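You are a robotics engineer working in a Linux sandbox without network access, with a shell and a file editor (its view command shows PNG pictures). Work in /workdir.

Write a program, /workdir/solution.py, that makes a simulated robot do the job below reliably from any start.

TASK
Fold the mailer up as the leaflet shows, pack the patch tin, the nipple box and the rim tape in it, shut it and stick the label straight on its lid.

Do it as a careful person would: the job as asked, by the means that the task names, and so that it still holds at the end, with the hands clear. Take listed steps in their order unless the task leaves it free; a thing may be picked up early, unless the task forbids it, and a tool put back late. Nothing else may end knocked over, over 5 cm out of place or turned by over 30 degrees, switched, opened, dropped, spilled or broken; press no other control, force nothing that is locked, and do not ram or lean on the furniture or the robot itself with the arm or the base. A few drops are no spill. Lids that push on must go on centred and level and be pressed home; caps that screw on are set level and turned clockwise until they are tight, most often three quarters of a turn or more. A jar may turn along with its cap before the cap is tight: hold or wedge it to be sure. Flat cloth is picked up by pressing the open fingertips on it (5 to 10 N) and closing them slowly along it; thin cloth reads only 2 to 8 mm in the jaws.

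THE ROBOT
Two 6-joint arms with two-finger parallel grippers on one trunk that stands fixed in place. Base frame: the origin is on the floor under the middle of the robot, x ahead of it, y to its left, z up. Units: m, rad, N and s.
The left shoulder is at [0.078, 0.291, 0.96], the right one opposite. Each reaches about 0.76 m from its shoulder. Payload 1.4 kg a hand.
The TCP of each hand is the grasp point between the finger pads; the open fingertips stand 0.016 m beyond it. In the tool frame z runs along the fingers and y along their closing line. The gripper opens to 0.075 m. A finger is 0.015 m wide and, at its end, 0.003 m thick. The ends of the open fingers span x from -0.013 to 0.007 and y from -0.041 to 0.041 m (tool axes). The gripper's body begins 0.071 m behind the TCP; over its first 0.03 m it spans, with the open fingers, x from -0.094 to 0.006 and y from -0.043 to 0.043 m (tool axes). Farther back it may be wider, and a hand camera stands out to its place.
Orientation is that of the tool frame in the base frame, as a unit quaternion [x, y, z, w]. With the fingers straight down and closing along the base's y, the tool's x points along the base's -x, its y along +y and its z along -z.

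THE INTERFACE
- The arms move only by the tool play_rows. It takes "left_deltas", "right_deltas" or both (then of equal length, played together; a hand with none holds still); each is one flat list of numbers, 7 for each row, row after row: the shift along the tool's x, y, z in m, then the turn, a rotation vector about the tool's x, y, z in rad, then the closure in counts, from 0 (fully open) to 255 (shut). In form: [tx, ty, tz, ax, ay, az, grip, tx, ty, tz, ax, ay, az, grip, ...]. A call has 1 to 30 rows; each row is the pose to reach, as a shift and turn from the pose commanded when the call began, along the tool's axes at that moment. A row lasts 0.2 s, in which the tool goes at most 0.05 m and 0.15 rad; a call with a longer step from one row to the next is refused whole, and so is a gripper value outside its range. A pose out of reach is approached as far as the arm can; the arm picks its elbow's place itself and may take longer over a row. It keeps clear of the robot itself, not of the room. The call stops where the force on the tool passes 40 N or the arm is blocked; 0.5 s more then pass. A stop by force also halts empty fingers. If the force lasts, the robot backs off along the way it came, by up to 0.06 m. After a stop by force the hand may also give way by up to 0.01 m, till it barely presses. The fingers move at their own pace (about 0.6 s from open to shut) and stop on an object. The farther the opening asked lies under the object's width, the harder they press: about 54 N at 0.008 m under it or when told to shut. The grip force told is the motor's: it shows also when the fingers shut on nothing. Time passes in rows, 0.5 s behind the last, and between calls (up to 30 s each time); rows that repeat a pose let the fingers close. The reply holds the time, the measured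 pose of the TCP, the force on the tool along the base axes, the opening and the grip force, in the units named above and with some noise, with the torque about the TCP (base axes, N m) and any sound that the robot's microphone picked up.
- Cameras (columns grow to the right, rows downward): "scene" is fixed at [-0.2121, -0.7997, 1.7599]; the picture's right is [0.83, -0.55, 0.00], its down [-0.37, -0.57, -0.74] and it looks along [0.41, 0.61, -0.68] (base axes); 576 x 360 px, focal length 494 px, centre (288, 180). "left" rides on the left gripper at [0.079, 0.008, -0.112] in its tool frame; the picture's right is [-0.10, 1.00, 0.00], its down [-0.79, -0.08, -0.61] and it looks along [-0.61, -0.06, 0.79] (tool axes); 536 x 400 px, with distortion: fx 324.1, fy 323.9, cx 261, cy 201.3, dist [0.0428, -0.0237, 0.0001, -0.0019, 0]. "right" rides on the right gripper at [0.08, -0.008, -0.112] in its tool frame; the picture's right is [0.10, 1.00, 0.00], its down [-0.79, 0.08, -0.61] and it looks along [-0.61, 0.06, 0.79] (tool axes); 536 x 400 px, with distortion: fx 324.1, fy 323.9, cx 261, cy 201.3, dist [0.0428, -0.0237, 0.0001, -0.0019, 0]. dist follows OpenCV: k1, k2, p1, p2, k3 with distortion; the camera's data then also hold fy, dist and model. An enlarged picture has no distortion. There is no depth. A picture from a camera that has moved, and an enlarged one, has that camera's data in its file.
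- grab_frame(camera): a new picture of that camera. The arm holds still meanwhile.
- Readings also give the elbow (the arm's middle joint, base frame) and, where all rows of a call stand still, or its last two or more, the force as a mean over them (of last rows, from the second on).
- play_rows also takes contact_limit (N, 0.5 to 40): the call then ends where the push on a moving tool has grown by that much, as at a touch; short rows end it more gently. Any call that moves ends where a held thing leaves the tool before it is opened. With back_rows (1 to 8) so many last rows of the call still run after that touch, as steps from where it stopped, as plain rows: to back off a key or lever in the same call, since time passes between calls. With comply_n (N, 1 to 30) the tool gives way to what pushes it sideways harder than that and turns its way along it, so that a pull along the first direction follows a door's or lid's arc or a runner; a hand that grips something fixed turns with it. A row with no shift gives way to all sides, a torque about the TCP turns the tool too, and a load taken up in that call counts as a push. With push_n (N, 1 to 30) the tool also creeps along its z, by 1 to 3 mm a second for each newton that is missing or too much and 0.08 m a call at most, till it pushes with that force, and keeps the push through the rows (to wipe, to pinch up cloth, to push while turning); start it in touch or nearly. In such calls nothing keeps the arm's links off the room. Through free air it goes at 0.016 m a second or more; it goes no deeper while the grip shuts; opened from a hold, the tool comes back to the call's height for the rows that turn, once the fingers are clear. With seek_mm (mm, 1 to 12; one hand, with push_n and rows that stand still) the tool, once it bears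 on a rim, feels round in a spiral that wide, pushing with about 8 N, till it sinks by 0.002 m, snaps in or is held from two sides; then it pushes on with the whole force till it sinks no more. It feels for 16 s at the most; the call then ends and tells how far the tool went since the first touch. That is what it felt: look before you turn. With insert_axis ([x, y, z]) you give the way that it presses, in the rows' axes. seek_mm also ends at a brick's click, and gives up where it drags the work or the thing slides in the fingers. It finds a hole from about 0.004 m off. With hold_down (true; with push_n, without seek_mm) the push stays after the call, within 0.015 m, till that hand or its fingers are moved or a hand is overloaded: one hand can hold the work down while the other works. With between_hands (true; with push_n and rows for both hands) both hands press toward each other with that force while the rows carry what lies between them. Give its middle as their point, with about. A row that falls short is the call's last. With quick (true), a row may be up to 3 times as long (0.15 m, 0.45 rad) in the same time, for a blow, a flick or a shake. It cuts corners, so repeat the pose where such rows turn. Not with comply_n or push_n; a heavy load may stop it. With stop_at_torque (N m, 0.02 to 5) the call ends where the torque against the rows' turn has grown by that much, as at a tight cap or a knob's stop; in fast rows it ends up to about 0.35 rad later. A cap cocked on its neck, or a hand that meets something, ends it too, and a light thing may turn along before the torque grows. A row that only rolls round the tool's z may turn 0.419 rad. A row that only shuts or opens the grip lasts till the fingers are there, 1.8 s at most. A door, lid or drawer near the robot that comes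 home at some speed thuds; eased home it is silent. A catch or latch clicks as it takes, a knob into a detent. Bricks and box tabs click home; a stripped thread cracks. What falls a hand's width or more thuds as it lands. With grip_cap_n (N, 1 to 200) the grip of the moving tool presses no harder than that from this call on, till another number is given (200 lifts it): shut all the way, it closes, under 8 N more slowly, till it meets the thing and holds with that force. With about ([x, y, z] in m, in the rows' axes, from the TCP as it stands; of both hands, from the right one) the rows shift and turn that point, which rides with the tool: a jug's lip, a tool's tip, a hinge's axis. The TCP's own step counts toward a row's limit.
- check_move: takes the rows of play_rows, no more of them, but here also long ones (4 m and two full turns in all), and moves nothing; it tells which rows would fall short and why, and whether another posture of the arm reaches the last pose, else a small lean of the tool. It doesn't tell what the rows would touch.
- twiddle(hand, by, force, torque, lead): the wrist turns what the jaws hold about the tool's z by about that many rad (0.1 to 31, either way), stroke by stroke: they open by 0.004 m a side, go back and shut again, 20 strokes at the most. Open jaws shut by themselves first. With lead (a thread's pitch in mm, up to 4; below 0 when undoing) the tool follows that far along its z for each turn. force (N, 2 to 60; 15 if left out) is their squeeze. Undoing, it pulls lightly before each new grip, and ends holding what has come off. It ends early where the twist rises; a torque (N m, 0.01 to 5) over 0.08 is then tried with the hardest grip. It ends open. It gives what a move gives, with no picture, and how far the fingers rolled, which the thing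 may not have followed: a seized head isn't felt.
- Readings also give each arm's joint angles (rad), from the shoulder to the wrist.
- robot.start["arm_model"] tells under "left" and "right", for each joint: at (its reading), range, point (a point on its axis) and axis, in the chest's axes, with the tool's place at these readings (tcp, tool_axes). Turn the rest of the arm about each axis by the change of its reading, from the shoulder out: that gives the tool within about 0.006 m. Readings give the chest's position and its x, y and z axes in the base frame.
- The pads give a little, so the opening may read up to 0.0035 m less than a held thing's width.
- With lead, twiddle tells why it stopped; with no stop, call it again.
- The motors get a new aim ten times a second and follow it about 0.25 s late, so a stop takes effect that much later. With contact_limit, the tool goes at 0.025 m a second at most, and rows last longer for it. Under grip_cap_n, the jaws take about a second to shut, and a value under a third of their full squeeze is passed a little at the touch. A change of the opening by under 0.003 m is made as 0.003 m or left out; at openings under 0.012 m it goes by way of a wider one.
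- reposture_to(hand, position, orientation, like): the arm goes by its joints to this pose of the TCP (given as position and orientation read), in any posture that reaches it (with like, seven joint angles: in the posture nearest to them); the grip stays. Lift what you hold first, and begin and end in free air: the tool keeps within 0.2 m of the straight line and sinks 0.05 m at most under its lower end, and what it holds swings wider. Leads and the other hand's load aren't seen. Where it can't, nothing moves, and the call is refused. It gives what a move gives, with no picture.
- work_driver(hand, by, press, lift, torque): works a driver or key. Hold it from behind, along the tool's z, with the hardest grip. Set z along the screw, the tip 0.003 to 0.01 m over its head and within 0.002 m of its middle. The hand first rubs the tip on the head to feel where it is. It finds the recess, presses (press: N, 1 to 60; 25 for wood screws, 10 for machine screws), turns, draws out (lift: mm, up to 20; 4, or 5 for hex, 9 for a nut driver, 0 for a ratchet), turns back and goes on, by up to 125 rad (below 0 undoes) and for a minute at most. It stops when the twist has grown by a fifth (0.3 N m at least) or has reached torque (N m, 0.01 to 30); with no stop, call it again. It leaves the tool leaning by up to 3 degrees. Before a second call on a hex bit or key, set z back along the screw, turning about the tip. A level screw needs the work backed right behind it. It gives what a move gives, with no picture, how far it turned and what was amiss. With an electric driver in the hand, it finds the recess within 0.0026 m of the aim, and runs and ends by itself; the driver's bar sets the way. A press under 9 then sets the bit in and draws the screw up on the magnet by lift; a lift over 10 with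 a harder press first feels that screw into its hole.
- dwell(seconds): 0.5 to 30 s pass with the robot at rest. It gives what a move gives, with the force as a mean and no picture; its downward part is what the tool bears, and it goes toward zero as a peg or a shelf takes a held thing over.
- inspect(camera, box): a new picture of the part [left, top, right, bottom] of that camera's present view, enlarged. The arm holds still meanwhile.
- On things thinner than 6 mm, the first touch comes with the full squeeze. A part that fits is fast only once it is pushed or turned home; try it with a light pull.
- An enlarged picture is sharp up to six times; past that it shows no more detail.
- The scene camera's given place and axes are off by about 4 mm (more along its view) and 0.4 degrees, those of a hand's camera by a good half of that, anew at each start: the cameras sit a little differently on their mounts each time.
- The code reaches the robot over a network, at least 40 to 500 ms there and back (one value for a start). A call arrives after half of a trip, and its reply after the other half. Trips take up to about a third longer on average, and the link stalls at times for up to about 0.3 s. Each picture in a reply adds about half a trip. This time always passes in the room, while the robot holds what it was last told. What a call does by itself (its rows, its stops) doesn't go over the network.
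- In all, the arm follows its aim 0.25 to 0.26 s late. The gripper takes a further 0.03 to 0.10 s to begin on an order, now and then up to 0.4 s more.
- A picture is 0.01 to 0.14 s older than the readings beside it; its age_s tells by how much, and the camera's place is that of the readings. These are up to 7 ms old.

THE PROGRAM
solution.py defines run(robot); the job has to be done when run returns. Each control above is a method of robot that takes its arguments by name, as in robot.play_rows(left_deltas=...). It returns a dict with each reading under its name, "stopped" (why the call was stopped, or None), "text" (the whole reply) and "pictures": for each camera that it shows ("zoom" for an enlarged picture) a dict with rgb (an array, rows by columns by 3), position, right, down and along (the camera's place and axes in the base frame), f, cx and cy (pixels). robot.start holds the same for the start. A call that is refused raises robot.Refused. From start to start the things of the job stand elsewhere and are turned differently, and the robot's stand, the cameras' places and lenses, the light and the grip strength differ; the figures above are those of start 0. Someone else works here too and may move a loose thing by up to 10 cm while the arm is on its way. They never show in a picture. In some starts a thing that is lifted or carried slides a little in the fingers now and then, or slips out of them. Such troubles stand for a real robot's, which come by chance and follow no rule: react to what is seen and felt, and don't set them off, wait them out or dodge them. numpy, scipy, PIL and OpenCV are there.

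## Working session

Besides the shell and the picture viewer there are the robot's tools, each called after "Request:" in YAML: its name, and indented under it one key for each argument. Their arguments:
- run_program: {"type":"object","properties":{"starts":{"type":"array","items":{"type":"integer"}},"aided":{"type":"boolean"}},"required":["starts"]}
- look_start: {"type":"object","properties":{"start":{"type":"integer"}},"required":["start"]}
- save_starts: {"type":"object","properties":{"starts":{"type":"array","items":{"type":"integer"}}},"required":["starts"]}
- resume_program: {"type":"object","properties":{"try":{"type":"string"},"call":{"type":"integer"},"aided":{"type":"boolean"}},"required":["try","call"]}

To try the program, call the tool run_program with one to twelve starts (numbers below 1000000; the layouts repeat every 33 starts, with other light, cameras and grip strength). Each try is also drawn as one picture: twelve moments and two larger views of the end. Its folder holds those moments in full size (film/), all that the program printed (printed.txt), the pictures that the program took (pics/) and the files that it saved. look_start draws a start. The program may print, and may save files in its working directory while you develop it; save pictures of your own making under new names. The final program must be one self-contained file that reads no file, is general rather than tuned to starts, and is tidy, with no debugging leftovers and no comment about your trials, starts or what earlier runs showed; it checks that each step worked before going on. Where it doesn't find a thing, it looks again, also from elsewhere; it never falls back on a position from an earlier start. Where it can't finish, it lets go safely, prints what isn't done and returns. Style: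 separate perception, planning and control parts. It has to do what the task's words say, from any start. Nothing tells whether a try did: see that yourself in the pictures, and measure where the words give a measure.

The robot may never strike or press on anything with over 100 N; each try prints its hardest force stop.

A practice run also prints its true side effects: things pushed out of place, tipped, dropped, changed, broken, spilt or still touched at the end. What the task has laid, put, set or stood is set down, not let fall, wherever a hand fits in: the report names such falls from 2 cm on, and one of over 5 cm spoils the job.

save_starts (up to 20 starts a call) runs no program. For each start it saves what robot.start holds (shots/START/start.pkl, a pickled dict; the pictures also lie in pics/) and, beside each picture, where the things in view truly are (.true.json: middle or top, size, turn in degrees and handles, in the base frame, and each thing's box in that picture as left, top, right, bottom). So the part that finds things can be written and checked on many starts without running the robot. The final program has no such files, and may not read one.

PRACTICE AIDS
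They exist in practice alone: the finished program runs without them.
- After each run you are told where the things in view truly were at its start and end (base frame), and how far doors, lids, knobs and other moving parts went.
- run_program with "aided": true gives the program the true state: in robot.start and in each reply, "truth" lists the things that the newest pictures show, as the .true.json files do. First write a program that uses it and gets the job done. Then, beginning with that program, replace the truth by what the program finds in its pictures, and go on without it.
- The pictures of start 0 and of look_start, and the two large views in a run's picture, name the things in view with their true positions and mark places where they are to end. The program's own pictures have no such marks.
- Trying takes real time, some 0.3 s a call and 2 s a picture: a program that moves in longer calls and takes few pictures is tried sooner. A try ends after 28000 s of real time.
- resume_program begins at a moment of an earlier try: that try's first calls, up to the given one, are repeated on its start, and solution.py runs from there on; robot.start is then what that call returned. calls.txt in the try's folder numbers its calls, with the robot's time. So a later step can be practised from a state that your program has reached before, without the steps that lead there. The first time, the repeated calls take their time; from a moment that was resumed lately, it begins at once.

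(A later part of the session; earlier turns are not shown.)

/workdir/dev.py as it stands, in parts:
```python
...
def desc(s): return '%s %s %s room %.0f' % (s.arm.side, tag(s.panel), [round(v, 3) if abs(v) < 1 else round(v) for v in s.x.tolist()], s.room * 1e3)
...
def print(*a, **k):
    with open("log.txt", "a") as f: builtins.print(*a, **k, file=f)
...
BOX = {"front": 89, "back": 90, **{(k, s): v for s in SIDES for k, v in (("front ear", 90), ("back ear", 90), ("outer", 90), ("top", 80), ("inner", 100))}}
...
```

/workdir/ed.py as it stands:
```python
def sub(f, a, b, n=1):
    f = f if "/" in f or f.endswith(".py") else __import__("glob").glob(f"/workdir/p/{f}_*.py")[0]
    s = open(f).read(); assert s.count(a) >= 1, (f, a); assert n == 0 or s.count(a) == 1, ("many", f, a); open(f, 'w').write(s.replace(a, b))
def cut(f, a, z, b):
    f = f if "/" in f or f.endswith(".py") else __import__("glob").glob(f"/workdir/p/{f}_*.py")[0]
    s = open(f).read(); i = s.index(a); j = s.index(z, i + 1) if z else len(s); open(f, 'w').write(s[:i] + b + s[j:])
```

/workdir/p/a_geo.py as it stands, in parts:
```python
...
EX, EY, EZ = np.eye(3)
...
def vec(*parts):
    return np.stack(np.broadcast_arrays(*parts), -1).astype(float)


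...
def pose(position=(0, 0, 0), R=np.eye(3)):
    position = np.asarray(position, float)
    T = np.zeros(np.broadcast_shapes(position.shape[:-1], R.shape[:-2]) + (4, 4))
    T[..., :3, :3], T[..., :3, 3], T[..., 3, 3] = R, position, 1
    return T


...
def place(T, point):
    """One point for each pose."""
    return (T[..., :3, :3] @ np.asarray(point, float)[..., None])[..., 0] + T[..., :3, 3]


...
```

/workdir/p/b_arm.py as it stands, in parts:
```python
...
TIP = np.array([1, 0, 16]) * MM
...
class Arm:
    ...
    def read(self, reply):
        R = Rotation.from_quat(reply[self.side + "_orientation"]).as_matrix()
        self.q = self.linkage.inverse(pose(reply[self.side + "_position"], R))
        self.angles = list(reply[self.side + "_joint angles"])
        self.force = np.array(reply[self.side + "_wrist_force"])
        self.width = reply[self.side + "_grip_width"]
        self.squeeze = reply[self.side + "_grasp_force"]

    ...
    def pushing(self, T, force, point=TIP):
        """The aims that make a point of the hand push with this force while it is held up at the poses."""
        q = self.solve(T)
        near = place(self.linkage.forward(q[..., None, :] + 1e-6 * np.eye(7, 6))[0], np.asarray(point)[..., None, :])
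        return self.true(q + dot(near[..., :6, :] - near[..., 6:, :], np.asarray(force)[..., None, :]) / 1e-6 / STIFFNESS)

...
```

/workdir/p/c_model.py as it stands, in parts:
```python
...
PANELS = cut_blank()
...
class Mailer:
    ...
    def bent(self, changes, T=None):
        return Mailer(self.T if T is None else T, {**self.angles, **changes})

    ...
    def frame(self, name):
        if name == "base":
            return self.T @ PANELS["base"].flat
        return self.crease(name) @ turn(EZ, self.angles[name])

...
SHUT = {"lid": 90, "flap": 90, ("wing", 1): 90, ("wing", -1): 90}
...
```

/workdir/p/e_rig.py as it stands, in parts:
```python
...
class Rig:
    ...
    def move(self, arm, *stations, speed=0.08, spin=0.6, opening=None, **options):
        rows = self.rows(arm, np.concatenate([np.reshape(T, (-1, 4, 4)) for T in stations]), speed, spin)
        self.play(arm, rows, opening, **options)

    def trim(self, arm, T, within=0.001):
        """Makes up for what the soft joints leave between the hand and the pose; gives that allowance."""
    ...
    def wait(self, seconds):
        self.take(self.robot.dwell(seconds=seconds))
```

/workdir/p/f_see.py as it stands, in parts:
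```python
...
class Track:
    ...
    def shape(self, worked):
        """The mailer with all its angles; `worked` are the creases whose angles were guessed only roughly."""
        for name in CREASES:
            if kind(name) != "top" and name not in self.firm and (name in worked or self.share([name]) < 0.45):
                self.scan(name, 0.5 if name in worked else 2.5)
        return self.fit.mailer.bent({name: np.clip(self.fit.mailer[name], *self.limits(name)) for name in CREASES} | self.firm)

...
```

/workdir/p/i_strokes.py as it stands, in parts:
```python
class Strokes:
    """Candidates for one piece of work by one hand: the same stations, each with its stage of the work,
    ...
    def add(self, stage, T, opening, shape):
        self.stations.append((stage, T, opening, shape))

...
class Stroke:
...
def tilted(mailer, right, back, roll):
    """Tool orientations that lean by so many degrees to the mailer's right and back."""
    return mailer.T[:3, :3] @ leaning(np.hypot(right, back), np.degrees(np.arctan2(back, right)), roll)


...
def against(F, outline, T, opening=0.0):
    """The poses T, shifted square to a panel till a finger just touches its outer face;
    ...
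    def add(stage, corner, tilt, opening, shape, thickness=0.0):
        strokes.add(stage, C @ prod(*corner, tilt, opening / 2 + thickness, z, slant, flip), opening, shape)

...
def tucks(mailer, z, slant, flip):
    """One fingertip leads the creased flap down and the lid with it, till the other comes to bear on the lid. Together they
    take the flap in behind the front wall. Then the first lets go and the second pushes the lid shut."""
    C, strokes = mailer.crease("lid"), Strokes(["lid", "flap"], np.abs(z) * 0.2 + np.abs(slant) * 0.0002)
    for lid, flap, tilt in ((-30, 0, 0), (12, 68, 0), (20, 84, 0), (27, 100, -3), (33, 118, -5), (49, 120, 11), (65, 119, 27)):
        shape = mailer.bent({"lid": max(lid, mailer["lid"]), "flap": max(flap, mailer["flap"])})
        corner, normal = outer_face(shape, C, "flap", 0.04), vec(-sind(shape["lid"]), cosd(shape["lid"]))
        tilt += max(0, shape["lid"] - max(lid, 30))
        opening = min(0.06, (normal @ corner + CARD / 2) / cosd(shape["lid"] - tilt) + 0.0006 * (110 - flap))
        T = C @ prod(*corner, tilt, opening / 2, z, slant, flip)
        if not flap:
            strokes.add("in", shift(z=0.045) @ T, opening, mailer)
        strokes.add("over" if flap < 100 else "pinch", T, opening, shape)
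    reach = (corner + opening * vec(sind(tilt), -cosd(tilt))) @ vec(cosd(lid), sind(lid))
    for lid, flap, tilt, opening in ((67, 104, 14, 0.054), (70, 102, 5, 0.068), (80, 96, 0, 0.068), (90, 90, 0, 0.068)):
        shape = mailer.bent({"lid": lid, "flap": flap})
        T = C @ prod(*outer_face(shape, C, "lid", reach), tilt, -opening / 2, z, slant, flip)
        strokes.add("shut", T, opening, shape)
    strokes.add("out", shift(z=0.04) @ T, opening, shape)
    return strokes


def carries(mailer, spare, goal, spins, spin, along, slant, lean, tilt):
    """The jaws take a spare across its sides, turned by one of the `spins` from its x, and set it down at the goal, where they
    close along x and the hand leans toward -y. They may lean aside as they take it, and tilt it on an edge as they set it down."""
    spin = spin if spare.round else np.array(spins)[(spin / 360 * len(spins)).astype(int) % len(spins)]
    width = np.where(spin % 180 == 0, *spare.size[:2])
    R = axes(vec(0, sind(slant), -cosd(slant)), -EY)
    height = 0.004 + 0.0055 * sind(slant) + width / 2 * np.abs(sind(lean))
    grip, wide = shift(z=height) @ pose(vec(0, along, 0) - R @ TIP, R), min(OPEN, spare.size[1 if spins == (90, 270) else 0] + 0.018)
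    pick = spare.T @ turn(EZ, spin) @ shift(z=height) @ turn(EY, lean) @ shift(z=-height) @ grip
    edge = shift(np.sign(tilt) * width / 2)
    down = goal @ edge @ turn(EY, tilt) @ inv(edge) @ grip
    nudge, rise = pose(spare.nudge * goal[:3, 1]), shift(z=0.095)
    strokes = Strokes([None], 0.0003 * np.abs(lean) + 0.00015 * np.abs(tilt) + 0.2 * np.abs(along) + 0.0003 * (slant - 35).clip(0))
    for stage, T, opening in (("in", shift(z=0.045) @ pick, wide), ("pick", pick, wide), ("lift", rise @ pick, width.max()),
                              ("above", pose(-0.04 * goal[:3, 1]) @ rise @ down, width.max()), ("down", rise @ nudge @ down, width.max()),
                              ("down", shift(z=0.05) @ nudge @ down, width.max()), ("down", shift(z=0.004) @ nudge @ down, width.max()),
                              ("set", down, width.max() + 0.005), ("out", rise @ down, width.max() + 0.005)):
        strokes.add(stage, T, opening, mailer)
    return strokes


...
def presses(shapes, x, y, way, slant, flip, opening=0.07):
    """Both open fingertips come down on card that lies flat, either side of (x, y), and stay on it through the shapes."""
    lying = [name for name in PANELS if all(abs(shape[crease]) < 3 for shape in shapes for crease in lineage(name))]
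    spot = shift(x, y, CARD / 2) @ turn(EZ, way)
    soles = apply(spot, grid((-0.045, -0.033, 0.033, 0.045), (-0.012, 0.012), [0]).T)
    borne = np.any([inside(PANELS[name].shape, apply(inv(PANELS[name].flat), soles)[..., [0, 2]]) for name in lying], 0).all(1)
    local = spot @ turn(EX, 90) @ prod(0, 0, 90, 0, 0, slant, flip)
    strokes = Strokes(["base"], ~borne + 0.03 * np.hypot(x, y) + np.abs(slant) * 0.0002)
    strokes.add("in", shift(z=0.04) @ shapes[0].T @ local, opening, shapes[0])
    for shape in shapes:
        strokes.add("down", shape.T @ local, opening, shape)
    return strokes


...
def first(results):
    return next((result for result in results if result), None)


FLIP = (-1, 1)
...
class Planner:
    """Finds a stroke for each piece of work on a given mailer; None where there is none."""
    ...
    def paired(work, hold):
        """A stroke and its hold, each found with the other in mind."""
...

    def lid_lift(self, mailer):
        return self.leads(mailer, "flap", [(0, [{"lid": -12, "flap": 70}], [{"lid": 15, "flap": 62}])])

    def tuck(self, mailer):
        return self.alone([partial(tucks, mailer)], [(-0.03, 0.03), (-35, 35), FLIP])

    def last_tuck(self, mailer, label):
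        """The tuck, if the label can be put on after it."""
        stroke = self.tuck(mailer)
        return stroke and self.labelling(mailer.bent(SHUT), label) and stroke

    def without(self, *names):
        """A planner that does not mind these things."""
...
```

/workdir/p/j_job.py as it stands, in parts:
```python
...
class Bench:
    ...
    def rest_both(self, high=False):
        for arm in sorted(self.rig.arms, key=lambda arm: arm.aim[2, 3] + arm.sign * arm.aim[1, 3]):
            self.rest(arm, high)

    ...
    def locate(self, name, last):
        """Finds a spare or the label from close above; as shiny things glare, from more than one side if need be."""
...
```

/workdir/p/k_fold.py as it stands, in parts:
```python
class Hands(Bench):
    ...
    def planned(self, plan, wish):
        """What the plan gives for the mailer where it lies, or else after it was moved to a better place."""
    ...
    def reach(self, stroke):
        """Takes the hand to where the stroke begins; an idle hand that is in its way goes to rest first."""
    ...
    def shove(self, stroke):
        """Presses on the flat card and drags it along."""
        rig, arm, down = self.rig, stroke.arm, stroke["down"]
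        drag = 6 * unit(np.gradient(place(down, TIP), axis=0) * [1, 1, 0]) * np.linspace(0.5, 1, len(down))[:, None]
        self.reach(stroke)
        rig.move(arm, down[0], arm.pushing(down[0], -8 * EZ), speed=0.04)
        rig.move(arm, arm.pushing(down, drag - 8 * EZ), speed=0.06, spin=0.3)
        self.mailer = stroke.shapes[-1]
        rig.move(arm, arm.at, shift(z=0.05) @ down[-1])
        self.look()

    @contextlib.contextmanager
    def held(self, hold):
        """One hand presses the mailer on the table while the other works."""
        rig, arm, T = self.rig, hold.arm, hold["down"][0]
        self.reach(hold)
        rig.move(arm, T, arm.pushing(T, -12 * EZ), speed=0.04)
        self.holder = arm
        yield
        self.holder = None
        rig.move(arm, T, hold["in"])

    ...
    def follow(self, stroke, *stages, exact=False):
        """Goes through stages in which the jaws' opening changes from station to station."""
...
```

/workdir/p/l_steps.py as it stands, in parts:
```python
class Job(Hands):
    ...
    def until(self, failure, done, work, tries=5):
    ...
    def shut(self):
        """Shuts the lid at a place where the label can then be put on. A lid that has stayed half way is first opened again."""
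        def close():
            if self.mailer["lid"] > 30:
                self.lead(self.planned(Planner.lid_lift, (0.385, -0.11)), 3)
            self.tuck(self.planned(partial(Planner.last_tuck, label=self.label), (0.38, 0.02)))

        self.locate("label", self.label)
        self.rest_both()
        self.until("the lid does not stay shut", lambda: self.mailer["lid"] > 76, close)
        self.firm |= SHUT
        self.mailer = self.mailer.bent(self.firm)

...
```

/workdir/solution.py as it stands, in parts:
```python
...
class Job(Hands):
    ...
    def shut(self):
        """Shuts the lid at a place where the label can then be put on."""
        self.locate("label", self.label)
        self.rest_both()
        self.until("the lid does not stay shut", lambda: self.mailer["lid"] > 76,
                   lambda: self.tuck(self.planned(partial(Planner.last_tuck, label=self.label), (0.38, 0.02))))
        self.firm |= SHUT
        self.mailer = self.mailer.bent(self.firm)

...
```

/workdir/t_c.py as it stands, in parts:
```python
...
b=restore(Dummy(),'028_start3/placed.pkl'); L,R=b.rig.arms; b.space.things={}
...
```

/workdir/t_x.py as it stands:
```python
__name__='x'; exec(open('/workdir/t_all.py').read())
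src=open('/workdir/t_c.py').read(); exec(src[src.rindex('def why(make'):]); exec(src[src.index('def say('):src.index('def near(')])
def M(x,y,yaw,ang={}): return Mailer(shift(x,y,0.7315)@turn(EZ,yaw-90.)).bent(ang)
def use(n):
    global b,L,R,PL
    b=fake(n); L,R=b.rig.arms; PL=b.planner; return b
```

```bash
cd /workdir && PYTHONPATH=/workdir python3 - <<'EOF'
from ed import *
cut('i','    def lid_lift','    def last_tuck','''    def tuck(self, mailer):
        """A lid that has stayed half shut gives the rear finger no hold, so then the other hand backs the mailer."""
        work = partial(self.alone, [partial(tucks, mailer)], [(-0.03, 0.03), (-35, 35), FLIP])
        hold = partial(self.alone, [partial(backstops, mailer)], [(-0.025, 0.025), (-65, 65), (10, 50), (-180, 180)])
        if mailer["lid"] < 25:
            return work()
        return first(self.paired(partial(work, [arm]), partial(hold, [helper])) for arm, helper in itertools.permutations(self.arms))

''')
sub('i','''def carries(''','''def backstops(mailer, z, *leans):
    """The shut fingers stand behind the back wall, so that the mailer cannot slide away."""
    F, R, strokes = mailer.frame("back"), tilted(mailer, *leans), Strokes(["back"], 0.2 * np.abs(z))
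    T, _ = against(F, PANELS["back"].shape, pose(place(F, vec(0.035, 0, z)) - R @ TIP, R))
    strokes.add("in", pose(-0.02 * F[:3, 1]) @ T, 0.0, mailer)
    strokes.add("there", T, 0.0, mailer)
    return strokes


def carries(''')
sub('i','''{"lid": max(lid, mailer["lid"]), "flap"''','''{"lid": max(lid, min(mailer["lid"], 86 - 0.45 * flap)), "flap"''')
sub('i','''        strokes.add("down", shape.T @ local, opening, shape)''','''        strokes.add("there", shape.T @ local, opening, shape)''')
sub('k','''rig, arm, down = self.rig, stroke.arm, stroke["down"]''','''rig, arm, down = self.rig, stroke.arm, stroke["there"]''')
sub('k','''    def held(self, hold):
        """One hand presses the mailer on the table while the other works."""
        rig, arm, T = self.rig, hold.arm, hold["down"][0]
        self.reach(hold)
        rig.move(arm, T, arm.pushing(T, -12 * EZ), speed=0.04)''','''    def held(self, hold, force=12):
        """One hand bears on the mailer, pressing down with this force, while the other works."""
        rig, arm, T = self.rig, hold.arm, hold["there"][0]
        self.reach(hold)
        rig.move(arm, T, arm.pushing(T, -force * EZ), speed=0.04)''')
sub('k','''        self.reach(stroke)
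        rig.trim(arm, stroke["in"][0], 0.002)
        self.follow(stroke, "over", "pinch", "shut", exact=True)
        rig.move(arm, arm.pushing(stroke["shut"][-1], -6 * EZ), speed=0.02)
        rig.wait(3)
        rig.move(arm, stroke["shut"][-1], stroke["out"])
''','''        with self.held(stroke.hold, 0) if stroke.hold else contextlib.nullcontext():
            self.reach(stroke)
            rig.trim(arm, stroke["in"][0], 0.002)
            self.mailer = self.mailer.bent({"lid": 35, "flap": 62})
            self.follow(stroke, "over", "pinch", "shut", exact=True)
            rig.move(arm, arm.pushing(stroke["shut"][-1], -6 * EZ), speed=0.02)
            rig.wait(3)
            rig.move(arm, stroke["shut"][-1], stroke["out"])
''')
cut('l','''        """Shuts the lid at a place''','        self.firm |= SHUT','''        """Shuts the lid at a place where the label can then be put on."""
        self.locate("label", self.label)
        self.rest_both()
        self.until("the lid does not stay shut", lambda: self.mailer["lid"] > 76,
                   lambda: self.tuck(self.planned(partial(Planner.last_tuck, label=self.label), (0.38, 0.02))))
''')
EOF
cat > t_w.py <<'EOF'
exec(open('t_x.py').read())
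W={('wing',1):92,('wing',-1):92}
for n,x,y,a in ((23,0.431,-0.167,-6),(23,0.452,-0.168,-7),(29,0.4,-0.089,-7),(2,0.41,-0.148,0)):
  use(n)
  for k in ('rim tape','nipple box','patch tin'): b.space.things.pop(k)
  for lid,flap in ((35,64),(54,52)):
    m=M(x,y,a,{**BOX,**W,'lid':lid,'flap':flap}); f=PL.tuck(m); print(n,lid,f and desc(f),f and desc(f.hold))
EOF
python3 t_w.py; grep -n '"down"' p/*.py | cut -c1-140
```

```text
23 35 None None
23 54 None None
23 35 None None
23 54 None None
29 35 left lid [0.008, -24, -0.911] room 15 right back [-0.001, 61, 20, -83] room 13
29 54 left lid [0.008, -25, -0.608] room 15 right back [0.0, 58, 21, -83] room 14
2 35 left lid [0.001, -33, -0.546] room 14 right back [-0.001, 54, 11, -88] room 9
2 54 left lid [0.001, -34, -0.606] room 14 right back [-0.001, 36, 11, -92] room 9
p/f_see.py:9:        u, _, vt = np.linalg.svd(np.stack([picture["right"], picture["down"], picture["along"]], 1))
p/i_strokes.py:317:                              ("above", pose(-0.04 * goal[:3, 1]) @ rise @ down, width.max()), ("down", rise @ nudge @ do
p/i_strokes.py:318:                              ("down", shift(z=0.05) @ nudge @ down, width.max()), ("down", shift(z=0.004) @ nudge @ down
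p/i_strokes.py:354:        strokes.add("down", T, opening, mailer)
p/k_fold.py:278:        rig.move(arm, stroke["down"][0])
p/k_fold.py:279:        allowance = rig.trim(arm, stroke["down"][0])
p/k_fold.py:281:        rig.move(arm, allowance @ stroke["down"][1:], speed=0.05)
p/k_fold.py:354:        with self.pressed(hold.arm, hold["in"][0], hold["down"][0]):
p/k_fold.py:363:        for above, down in zip(stroke["in"], stroke["down"]):
```

```bash
cd /workdir && cat b.sh && cat x/f1.py && wc -l p/*.py && cat p/z_run.py && ./b.sh x/f1.py && python3 -c "import ast;ast.parse(open('solution.py').read())" && ls runs | tail -15
```

```text
#!/bin/bash
cd /workdir; cat p/[a-y]_*.py dev.py "$@" > solution.py; python3 -m py_compile solution.py

@guarded
def run(robot):
    b = begin(robot); b.look(); steps(b)
   172 p/a_geo.py
   153 p/b_arm.py
   203 p/c_model.py
   167 p/d_space.py
   125 p/e_rig.py
   345 p/f_see.py
   102 p/f_things.py
    49 p/g_eyes.py
    78 p/h_plan.py
   640 p/i_strokes.py
   198 p/j_job.py
   365 p/k_fold.py
   137 p/l_steps.py
    17 p/z_run.py
  2751 total


def run(robot):
    job = Job(robot)
    steps = [("find the things", job.survey), ("find the things", job.scout), ("raise the front wall", job.raise_front),
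             ("raise the back wall", job.raise_back), ("turn the ears in", job.turn_ears_in), ("raise the side walls", job.raise_sides),
             ("roll the side walls", job.roll_sides), ("pack the spares", job.pack), ("fold the wings and the flap", job.crease_lid), ("shut the lid", job.shut),
             ("stick the label on", job.stick_label)]
    for index, (_, step) in enumerate(steps):
        try:
            step()
        except (Trouble, robot.Refused) as trouble:
            print(f"Stopped: {trouble}. Not done: {', '.join(dict.fromkeys(name for name, _ in steps[index:]))}.")
            break
    with contextlib.suppress(Trouble, robot.Refused):
        job.let_go()
        job.rest_both(high=True)
093_start5
093_start9
094_start8
095_start23
095_start24
095_start25
095_start26
095_start27
095_start28
095_start29
095_start30
095_start31
095_start35
095_start48
095_start55
```

```bash
cd /workdir && cat p/l_steps.py && cat dev.py
```

```text
class Job(Hands):
    """The steps of the leaflet. Each is repeated until the cameras show that it is done."""

    def attempt(self, work):
        """Does a piece of work. After a mishap it frees the hands, looks at the mailer and tells what went wrong."""
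        try:
            work()
            return ""
        except Trouble as trouble:
            print("TROUBLE", trouble)  # dev
            self.let_go()
            self.look()
            return f" ({trouble})"

    def until(self, failure, done, work, tries=5):
        cause = ""
        for _ in range(tries):
            if done():
                return
            cause = self.attempt(work) or cause
        if not done():
            raise Trouble(failure + cause)

    def pinch_up(self, failure, done, plan, wish):
        margins = [3 * MM, 1.5 * MM, 4.5 * MM, 0, 6 * MM, 2 * MM, 4 * MM, -MM]
        self.until(failure, done, lambda: self.pinch(self.planned(plan, wish), margins.pop(0)), len(margins))

    def raise_front(self):
        wish = 0.38, 0.02
        self.pinch_up("the front wall does not come off the table", lambda: self.mailer["front"] > 13, Planner.front_start, wish)
        self.until("the front wall does not stay up", lambda: self.mailer["front"] > 76,
                   lambda: self.sweep(self.planned(Planner.front_sweep, wish), 5, 25), 7)

    def raise_back(self):
        wish = 0.33, 0.03

        def raised(planner, mailer):
            ears = sorted(BACK_EARS, key=lambda name: -mailer[name])
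            return first(planner.back_raise(mailer, ear) for ear in ears if mailer[ear] > 13 or mailer["back"] > 20)

        self.pinch_up("no back ear comes off the table",
                      lambda: max(self.mailer[ear] for ear in BACK_EARS) > 13 or self.mailer["back"] > 20, Planner.back_start, wish)
        self.until("the back wall does not stay up", lambda: self.mailer["back"] > 70, lambda: self.lead(self.planned(raised, wish), 8, 50), 7)

    def turn_ears_in(self):
        for ear in BACK_EARS + FRONT_EARS:
            self.until("an ear does not stay in", lambda: self.mailer[ear] > 62,
                       lambda: self.sweep(self.planned(partial(Planner.ear_sweep, ear=ear), (0.37, 0.02)), 1, 2))

    def fold_side(self, side):
        plan = Planner.side_lift if self.mailer["outer", side] < 25 else Planner.side_roll
        self.roll(self.planned(partial(plan, side=side), (0.38, 0.02 * side)))

    def raise_sides(self):
        for side in SIDES:
            self.until("a side wall does not come up", lambda: self.mailer["outer", side] > 25, partial(self.fold_side, side))

    def roll_sides(self):
        if self.mailer["front"] < 86:
            self.attempt(lambda: self.lead(self.planned(lambda planner, mailer: planner.carry(mailer, [mailer.T], 97), (0.38, 0.02)), 1))
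        for side in SIDES:
            self.rig.clicks = 0
            self.until("a side wall does not click home", lambda: self.rig.clicks and self.mailer["outer", side] > 76,
                       partial(self.fold_side, side), 6)
            self.firm |= finished(side)
            self.mailer = self.mailer.bent(self.firm)
        self.firm |= {"front": 89, "back": 90}
        self.mailer = self.mailer.bent(self.firm)

    def pack(self):
        for spare in self.spares.values():
            self.until(f"the {spare.name} is not in the mailer", partial(self.packed, spare), partial(self.fetch, spare), 6)
            self.space.things.pop(spare.name, None)

    def packed(self, spare):
        """Tells whether the spare was last seen in the mailer, clear of where the wings and the flap will be."""
        items(self)  # dev
        within = inside(PACKING_ROOM, apply(inv(self.mailer.T), spare.points())[:, :2])
        return within.all() or (within.any() and not self.planner.pack(self.mailer, spare))

    def fetch(self, spare):
        """Puts a spare in its slot and looks at it there; one that lies awkwardly for that is first laid down anew."""
        wish = 0.36, -0.03
        self.locate(spare.name, spare.T)
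        try:
            stroke = self.planned(partial(Planner.pack, spare=spare), wish)
        except NoRoom:
            stroke = self.planner.turn_spare(self.mailer, spare, self.mailer.bent({}, shift(*wish, self.mailer.T[2, 3]) @ turn(EZ, -90)))
        laid = self.transfer(stroke, spare)
        self.look()
        self.locate(spare.name, laid)

    def crease_lid(self):
        wish = 0.385, -0.11
        for side in SIDES:
            wing = "wing", side
            self.until("a wing does not fold", lambda: self.mailer[wing] > 30,
                       lambda: self.lead(self.planned(partial(Planner.wing_fold, wing=wing), wish), 1))
            self.until("a wing does not stay folded", lambda: self.mailer[wing] > 78,
                       lambda: self.crimp(self.planned(partial(Planner.crimp, wing=wing), wish)))
        self.until("the flap does not fold", lambda: self.mailer["flap"] > 42, lambda: self.lead(self.planned(Planner.flap_fold, wish), 3))

    def shut(self):
        """Shuts the lid at a place where the label can then be put on."""
        self.locate("label", self.label)
        self.rest_both()
        self.until("the lid does not stay shut", lambda: self.mailer["lid"] > 76,
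                   lambda: self.tuck(self.planned(partial(Planner.last_tuck, label=self.label), (0.38, 0.02))))
        self.firm |= SHUT
        self.mailer = self.mailer.bent(self.firm)

    def stick_label(self):
        def take():
            self.locate("label", self.label)
            self.rest_both()
            stroke = self.planner.labelling(self.mailer, self.label)
            if not stroke:
                raise Trouble("the hands find no way to take the label")
            self.peel(stroke)
            laid.append(self.lay(stroke))
            self.release(stroke)

        def rub():
            self.tap(self.planned(lambda planner, mailer: planner.rubbing(mailer, mailer.T @ on_lid), (0.38, 0.02)))
            laid.clear()

        laid = []
        self.until("the label does not get onto the lid", lambda: laid, take, 3)
        on_lid = inv(self.mailer.T) @ laid[0]
        self.until("the label is not pressed on", lambda: not laid, rub, 3)
        self.look()
        seen, score = self.sight_label(self.overlook(label_place(self.mailer)[:3, 3]))
        goal = label_place(self.mailer); lshot(self, "end", goal[:3, 3]); print("label", untwist(inv(goal) @ seen) * [1e3, 1e3, 1e3, 0, 0, 57.3], "%.2f" % score)  # dev
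        if score < SURE or not sits_well(seen, self.mailer):
            raise Trouble("the label does not sit straight on the lid")

import pickle, time
np.set_printoptions(precision=1, suppress=True, linewidth=200)
exec(open('/workdir/truth.py').read())
class Spy:
    def __init__(self, robot):
        self._r = robot; self.start = robot.start; self.Refused = robot.Refused; self.n = 0; self.truth = {}; self.last = []; self.t = 0
        self._note(robot.start)
    def _note(self, r):
        if r.get("pictures") and r.get("truth") is not None:
            self.last = r["truth"]
            for t in self.last: self.truth[t["name"]] = t
        self.t = r.get("time", self.t)
        for t in r.get("truth") or []:
            if t["name"] == "mailer" and not r.get("pictures"):
                with open("trace.txt", "a") as f: builtins.print(self.n, t["centre"], t["yaw"], t["tilt"], " ".join(f"{tag(crease_of(x['name']))}={x['now']:.0f}" for x in r["truth"] if "now" in x and x["name"].startswith("mailer") and abs(x["now"]) > 2), file=f)
    def __getattr__(self, name):
        def call(**kw):
            r = getattr(self._r, name)(**kw); self.n += 1; self._note(r)
            if r.get("stopped") and name != "check_move": print(f"  [{self.n}] stopped:", r["stopped"])
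            if name in ("play_rows", "reposture_to", "dwell"):
                for l in r["text"].split("\n"):
                    if not l.startswith(("left_", "right_", "time:", "chest ", "left joints allow", "right joints allow", "stopped", "stops so far")): print(f"  [{self.n}] TEXT", l[:300])
            return r
        return call
def freeze(o, seen=None):
    seen = {} if seen is None else seen
    if id(o) in seen: return ("@", id(o))
    if isinstance(o, Spy) or type(o).__name__ == "Dummy": return ("robot",)
    if type(o).__name__ in globals() and hasattr(o, "__dict__") and not isinstance(o, type):
        seen[id(o)] = o
        return ("obj", id(o), type(o).__name__, freeze(o.__dict__, seen))
    if isinstance(o, dict): return ("dict", [(freeze(k, seen), freeze(v, seen)) for k, v in o.items()])
    if isinstance(o, (list, tuple)): return (type(o).__name__, [freeze(v, seen) for v in o])
    return ("val", o)
def thaw(f, robot, seen=None):
    seen = {} if seen is None else seen
    k = f[0]
    if k == "@": return seen[f[1]]
    if k == "robot": return robot
    if k == "val": return f[1]
    if k == "obj":
        cls = globals()["Job" if f[2] in ("Bench",) and "Job" in globals() else f[2]]
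        o = seen[f[1]] = cls.__new__(cls); o.__dict__.update(thaw(f[3], robot, seen)); return o
    if k == "dict": return {thaw(a, robot, seen): thaw(b, robot, seen) for a, b in f[1]}
    return (list if k == "list" else tuple)(thaw(v, robot, seen) for v in f[1])
def save(b, name, quiet=False):
    wide = b.eyes.wide; b.eyes.wide = View.__new__(View); b.eyes.wide.__dict__.update({k: v for k, v in wide.__dict__.items() if k in ("T", "f", "centre", "dist", "size")})
    pickle.dump((b.rig.robot.n, freeze(b)), open(name + ".pkl", "wb")); b.eyes.wide = wide
    if not quiet: print("SAVED", name, "after call", b.rig.robot.n, "t=%.0f" % b.rig.robot.t)
def restore(robot, path):
    n, f = pickle.load(open(path if path[0] == "/" else "/workdir/runs/" + path, "rb")); robot.n = n
    return thaw(f, robot)
NSHOT = [0]
def shot(b, label, at=None, w=0.2, arm=None):
    """Picture for me; returns the true mailer."""
    NSHOT[0] += 1
    at = place(b.mailer.T, np.array([0, 0, 0.04]) if at is None else np.array(at) * MM)
    v = b.eyes.hand(arm) if arm else b.eyes.scene(at[None], w * 0.62)
    cv2.imwrite(f"s{NSHOT[0]:02d}_{label}.png", v.rgb[:, :, ::-1])
    t = true_mailer(b.rig.robot.last, b.mailer)
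    listed = {crease_of(x["name"]) for x in b.rig.robot.last if "now" in x}
    print(f"  [{b.rig.robot.n}] {label}: true", " ".join(f"{tag(c)}={t[c]:.0f}" for c in CREASES if c in listed and abs(t[c]) > 2), show(t, 999))
    return t
def state(b, arm, label="", point=TIP):
    Mi = inv(b.mailer.T); tip = lambda T: place(Mi @ T, point) * 1e3
    print(f"  [{b.rig.robot.n}] {label} {arm.side[0]} tip", tip(arm.at), "aim-at", tip(arm.aim) - tip(arm.at), "F", Mi[:3, :3] @ arm.force, "w %.1f sq %.0f" % (arm.width * 1e3, arm.squeeze))
def pack_view(v):
    d = dict(v.__dict__); d.pop("tan"); d.pop("warmth"); d["rgb"] = cv2.imencode(".png", v.rgb)[1]; d["hidden"] = cv2.imencode(".png", v.hidden)[1]; return d
def unpack_view(d):
    v = View.__new__(View); v.__dict__.update(d); v.rgb = cv2.imdecode(d["rgb"], 1); v.hidden = cv2.imdecode(d["hidden"], 0)
    red, _, blue = cv2.split(cv2.GaussianBlur(v.rgb.astype(np.float32), (0, 0), 0.7)); v.tan, v.warmth = red - blue, (red - blue) / (red + 10); return v
MISFIT = [0]; AID = False; VERBOSE = False; SHOTS = True
def keepview(v, label):
    NSHOT[0] += 1; cv2.imwrite(f"s{NSHOT[0]:02d}_{label}.png", v.rgb[:, :, ::-1]); pickle.dump(pack_view(v), open(f"s{NSHOT[0]:02d}_{label}.view", "wb"))
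def lshot(b, label, P, arm=None, w=0.09):
    NSHOT[0] += 1
    v = b.eyes.hand(arm) if arm else b.eyes.scene(P[None], w)
    cv2.imwrite(f"s{NSHOT[0]:02d}_{label}.png", v.rgb[:, :, ::-1])
    t = [t for t in b.rig.robot.last if t["name"] == "label"]
    if t and not arm:
        t = t[0]; Mi = inv(b.mailer.T)
        print("  ", label, "true label", place(Mi, t["centre"]) * 1e3, "yaw %.1f" % wrap(t["yaw"] - heading(b.mailer.T)), t["tilt"], t["foot_top_z"])
def _wrap(cls, name, after=None, before=None):
    f = getattr(cls, name)
    def g(self, *a, **k):
        if before: before(self, *a, **k)
        r = f(self, *a, **k)
        if after: after(self, r, *a, **k)
        return r
    setattr(cls, name, g)
LAST = {}
def _tracked(b, r): LAST["track"], LAST["guess"] = r, b.mailer
def _before_look(b, *w): b.rig.robot.truth = {}
def _looked(b, r, *worked):
    spy, guess, track = b.rig.robot, LAST["guess"], LAST["track"]; NSHOT[0] += 1
    cv2.imwrite(f"s{NSHOT[0]:02d}_look.png", track.views[0].rgb[:, :, ::-1])
    true = {crease_of(x["name"]): x["now"] for x in spy.truth.values() if "now" in x and x["name"].startswith("mailer")}
    pickle.dump(([pack_view(v) for v in track.views], guess.__dict__, b.mailer.__dict__, true, worked), open(f"s{NSHOT[0]:02d}_look.look", "wb"))
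    wrong = {c: v for c, v in true.items() if abs(v - b.mailer[c]) > 6 and c not in b.firm}
    print(f"[{spy.n}] t={spy.t:.0f} s{NSHOT[0]}:", show(b.mailer.bent(dict.fromkeys(b.firm, 0)), 3), "%.2f" % track.share(PANELS), "WRONG " + " ".join(f"{tag(c)}={v:.0f}" for c, v in wrong.items()) if wrong else "")
    if AID: b.mailer = b.mailer.bent({c: v for c, v in true.items() if c not in b.firm})
    if SHOTS: save(b, "s%02d" % NSHOT[0], True)
def _waited(rig, r, seconds):
    b = LAST.get("job")
    if b and seconds >= 2 and SHOTS: shot(b, "wait")
_wrap(Bench, "track", _tracked); _wrap(Bench, "look", _looked, _before_look); _wrap(Rig, "wait", _waited)
for _n in ("shove", "pinch", "sweep", "lead", "roll", "crimp", "tuck", "transfer", "peel", "tap"):
    _wrap(Hands, _n, None, lambda b, s, *a, _n=_n, **k: tell(_n, s))
def begin(robot):
    b = LAST["job"] = Job(Spy(robot)); b.survey(); print("misfit %.2f" % MISFIT[0]); b.scout()
    pickle.dump(([pack_view(v) for v in b.scouted], b.space.things), open("scout.views", "wb")); b.scouted = None
    return b
def auto(robot, *paths):
    def off(p):
        b = restore(Spy(robot), p + ".pkl")
        return sum(norm(arm.linkage.forward(arm.q)[0][:3, 3] - robot.start[arm.side + "_position"]) for arm in b.rig.arms)
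    path = min(paths, key=off); print("from", path, "%.4f" % off(path))
    b = LAST["job"] = restore(Spy(robot), path + ".pkl"); b.planner = Planner(b.space, b.rig.arms); NSHOT[0] = 0
    return b
def layout(n):
    import json
    out = {}
    for c in ("scene", "left", "right"):
        d = json.load(open(f"/workdir/shots/{n % 33}/pics/000_{c}.true.json"))
        for t in (d if isinstance(d, list) else d["things"]): out[t["name"]] = t
    return list(out.values())
def keep(b, name):
    b.eyes.scene(b.mailer.points()); save(b, name)
def desc(s): return '%s %s %s room %.0f' % (s.arm.side, tag(s.panel), [round(v, 3) if abs(v) < 1 else round(v) for v in s.x.tolist()], s.room * 1e3)
def tell(what, s): print(what, desc(s), "| " + desc(s.hold) if s.hold else "", show(s.shapes[-1], 999) if gap(s.shapes[0].T, s.shapes[-1].T)[0] > 0.005 else "")
import builtins, traceback
def print(*a, **k):
    with open("log.txt", "a") as f: builtins.print(*a, **k, file=f)
def guarded(f):
    def run(robot):
        t0 = time.time()
        try: f(robot)
        except Exception as e: print(traceback.format_exc()[-900:]); builtins.print("FAILED", repr(e))
        builtins.print("real %.0f s, cpu %.0f s" % (time.time() - t0, time.process_time()))
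    return run

def items(b):
    for n in ("rim tape", "nipple box", "patch tin"):
        t = b.rig.robot.truth.get(n)
        if t: print("   ", n, place(inv(b.mailer.T), t["centre"]) * 1e3, "yaw %.0f" % wrap(t["yaw"] - heading(b.mailer.T), 180), "tilt", t["tilt"])
def steps(b, first=None):
    names = ["raise_front", "raise_back", "turn_ears_in", "raise_sides", "roll_sides", "pack", "crease_lid", "shut", "stick_label"]
    for name in names[names.index(first or names[0]):]:
        print("==", name); getattr(b, name)(); builtins.print(name, end=" ")
    b.rest_both(); print("== DONE"); builtins.print("DONE")
BOX = {"front": 89, "back": 90, **{(k, s): v for s in SIDES for k, v in (("front ear", 90), ("back ear", 90), ("outer", 90), ("top", 80), ("inner", 100))}}
def _took(rig, r, reply):
    b = LAST.get("job")
    if b and b.mailer and (("short by" in reply["text"]) or (reply.get("stopped") and "passed its limit" in reply["stopped"])):
        for arm in rig.arms: state(b, arm, "STOP")
        shot(b, "STOP", w=0.4)
_wrap(Rig, "take", _took)
def rep(b, stroke, l):
    if b.rig.robot.last:
        side = stroke.panel[1]; b.eyes.scene(place(b.mailer.T, vec(0, 0, 0.04))[None], 0.12); t = true_mailer(b.rig.robot.last, b.mailer)
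        l = "%-8s o %.1f t %.1f b %.1f" % (l, t["outer", side], t["top", side], t["top", side] + t["inner", side])
    state(b, stroke.arm, l)
```

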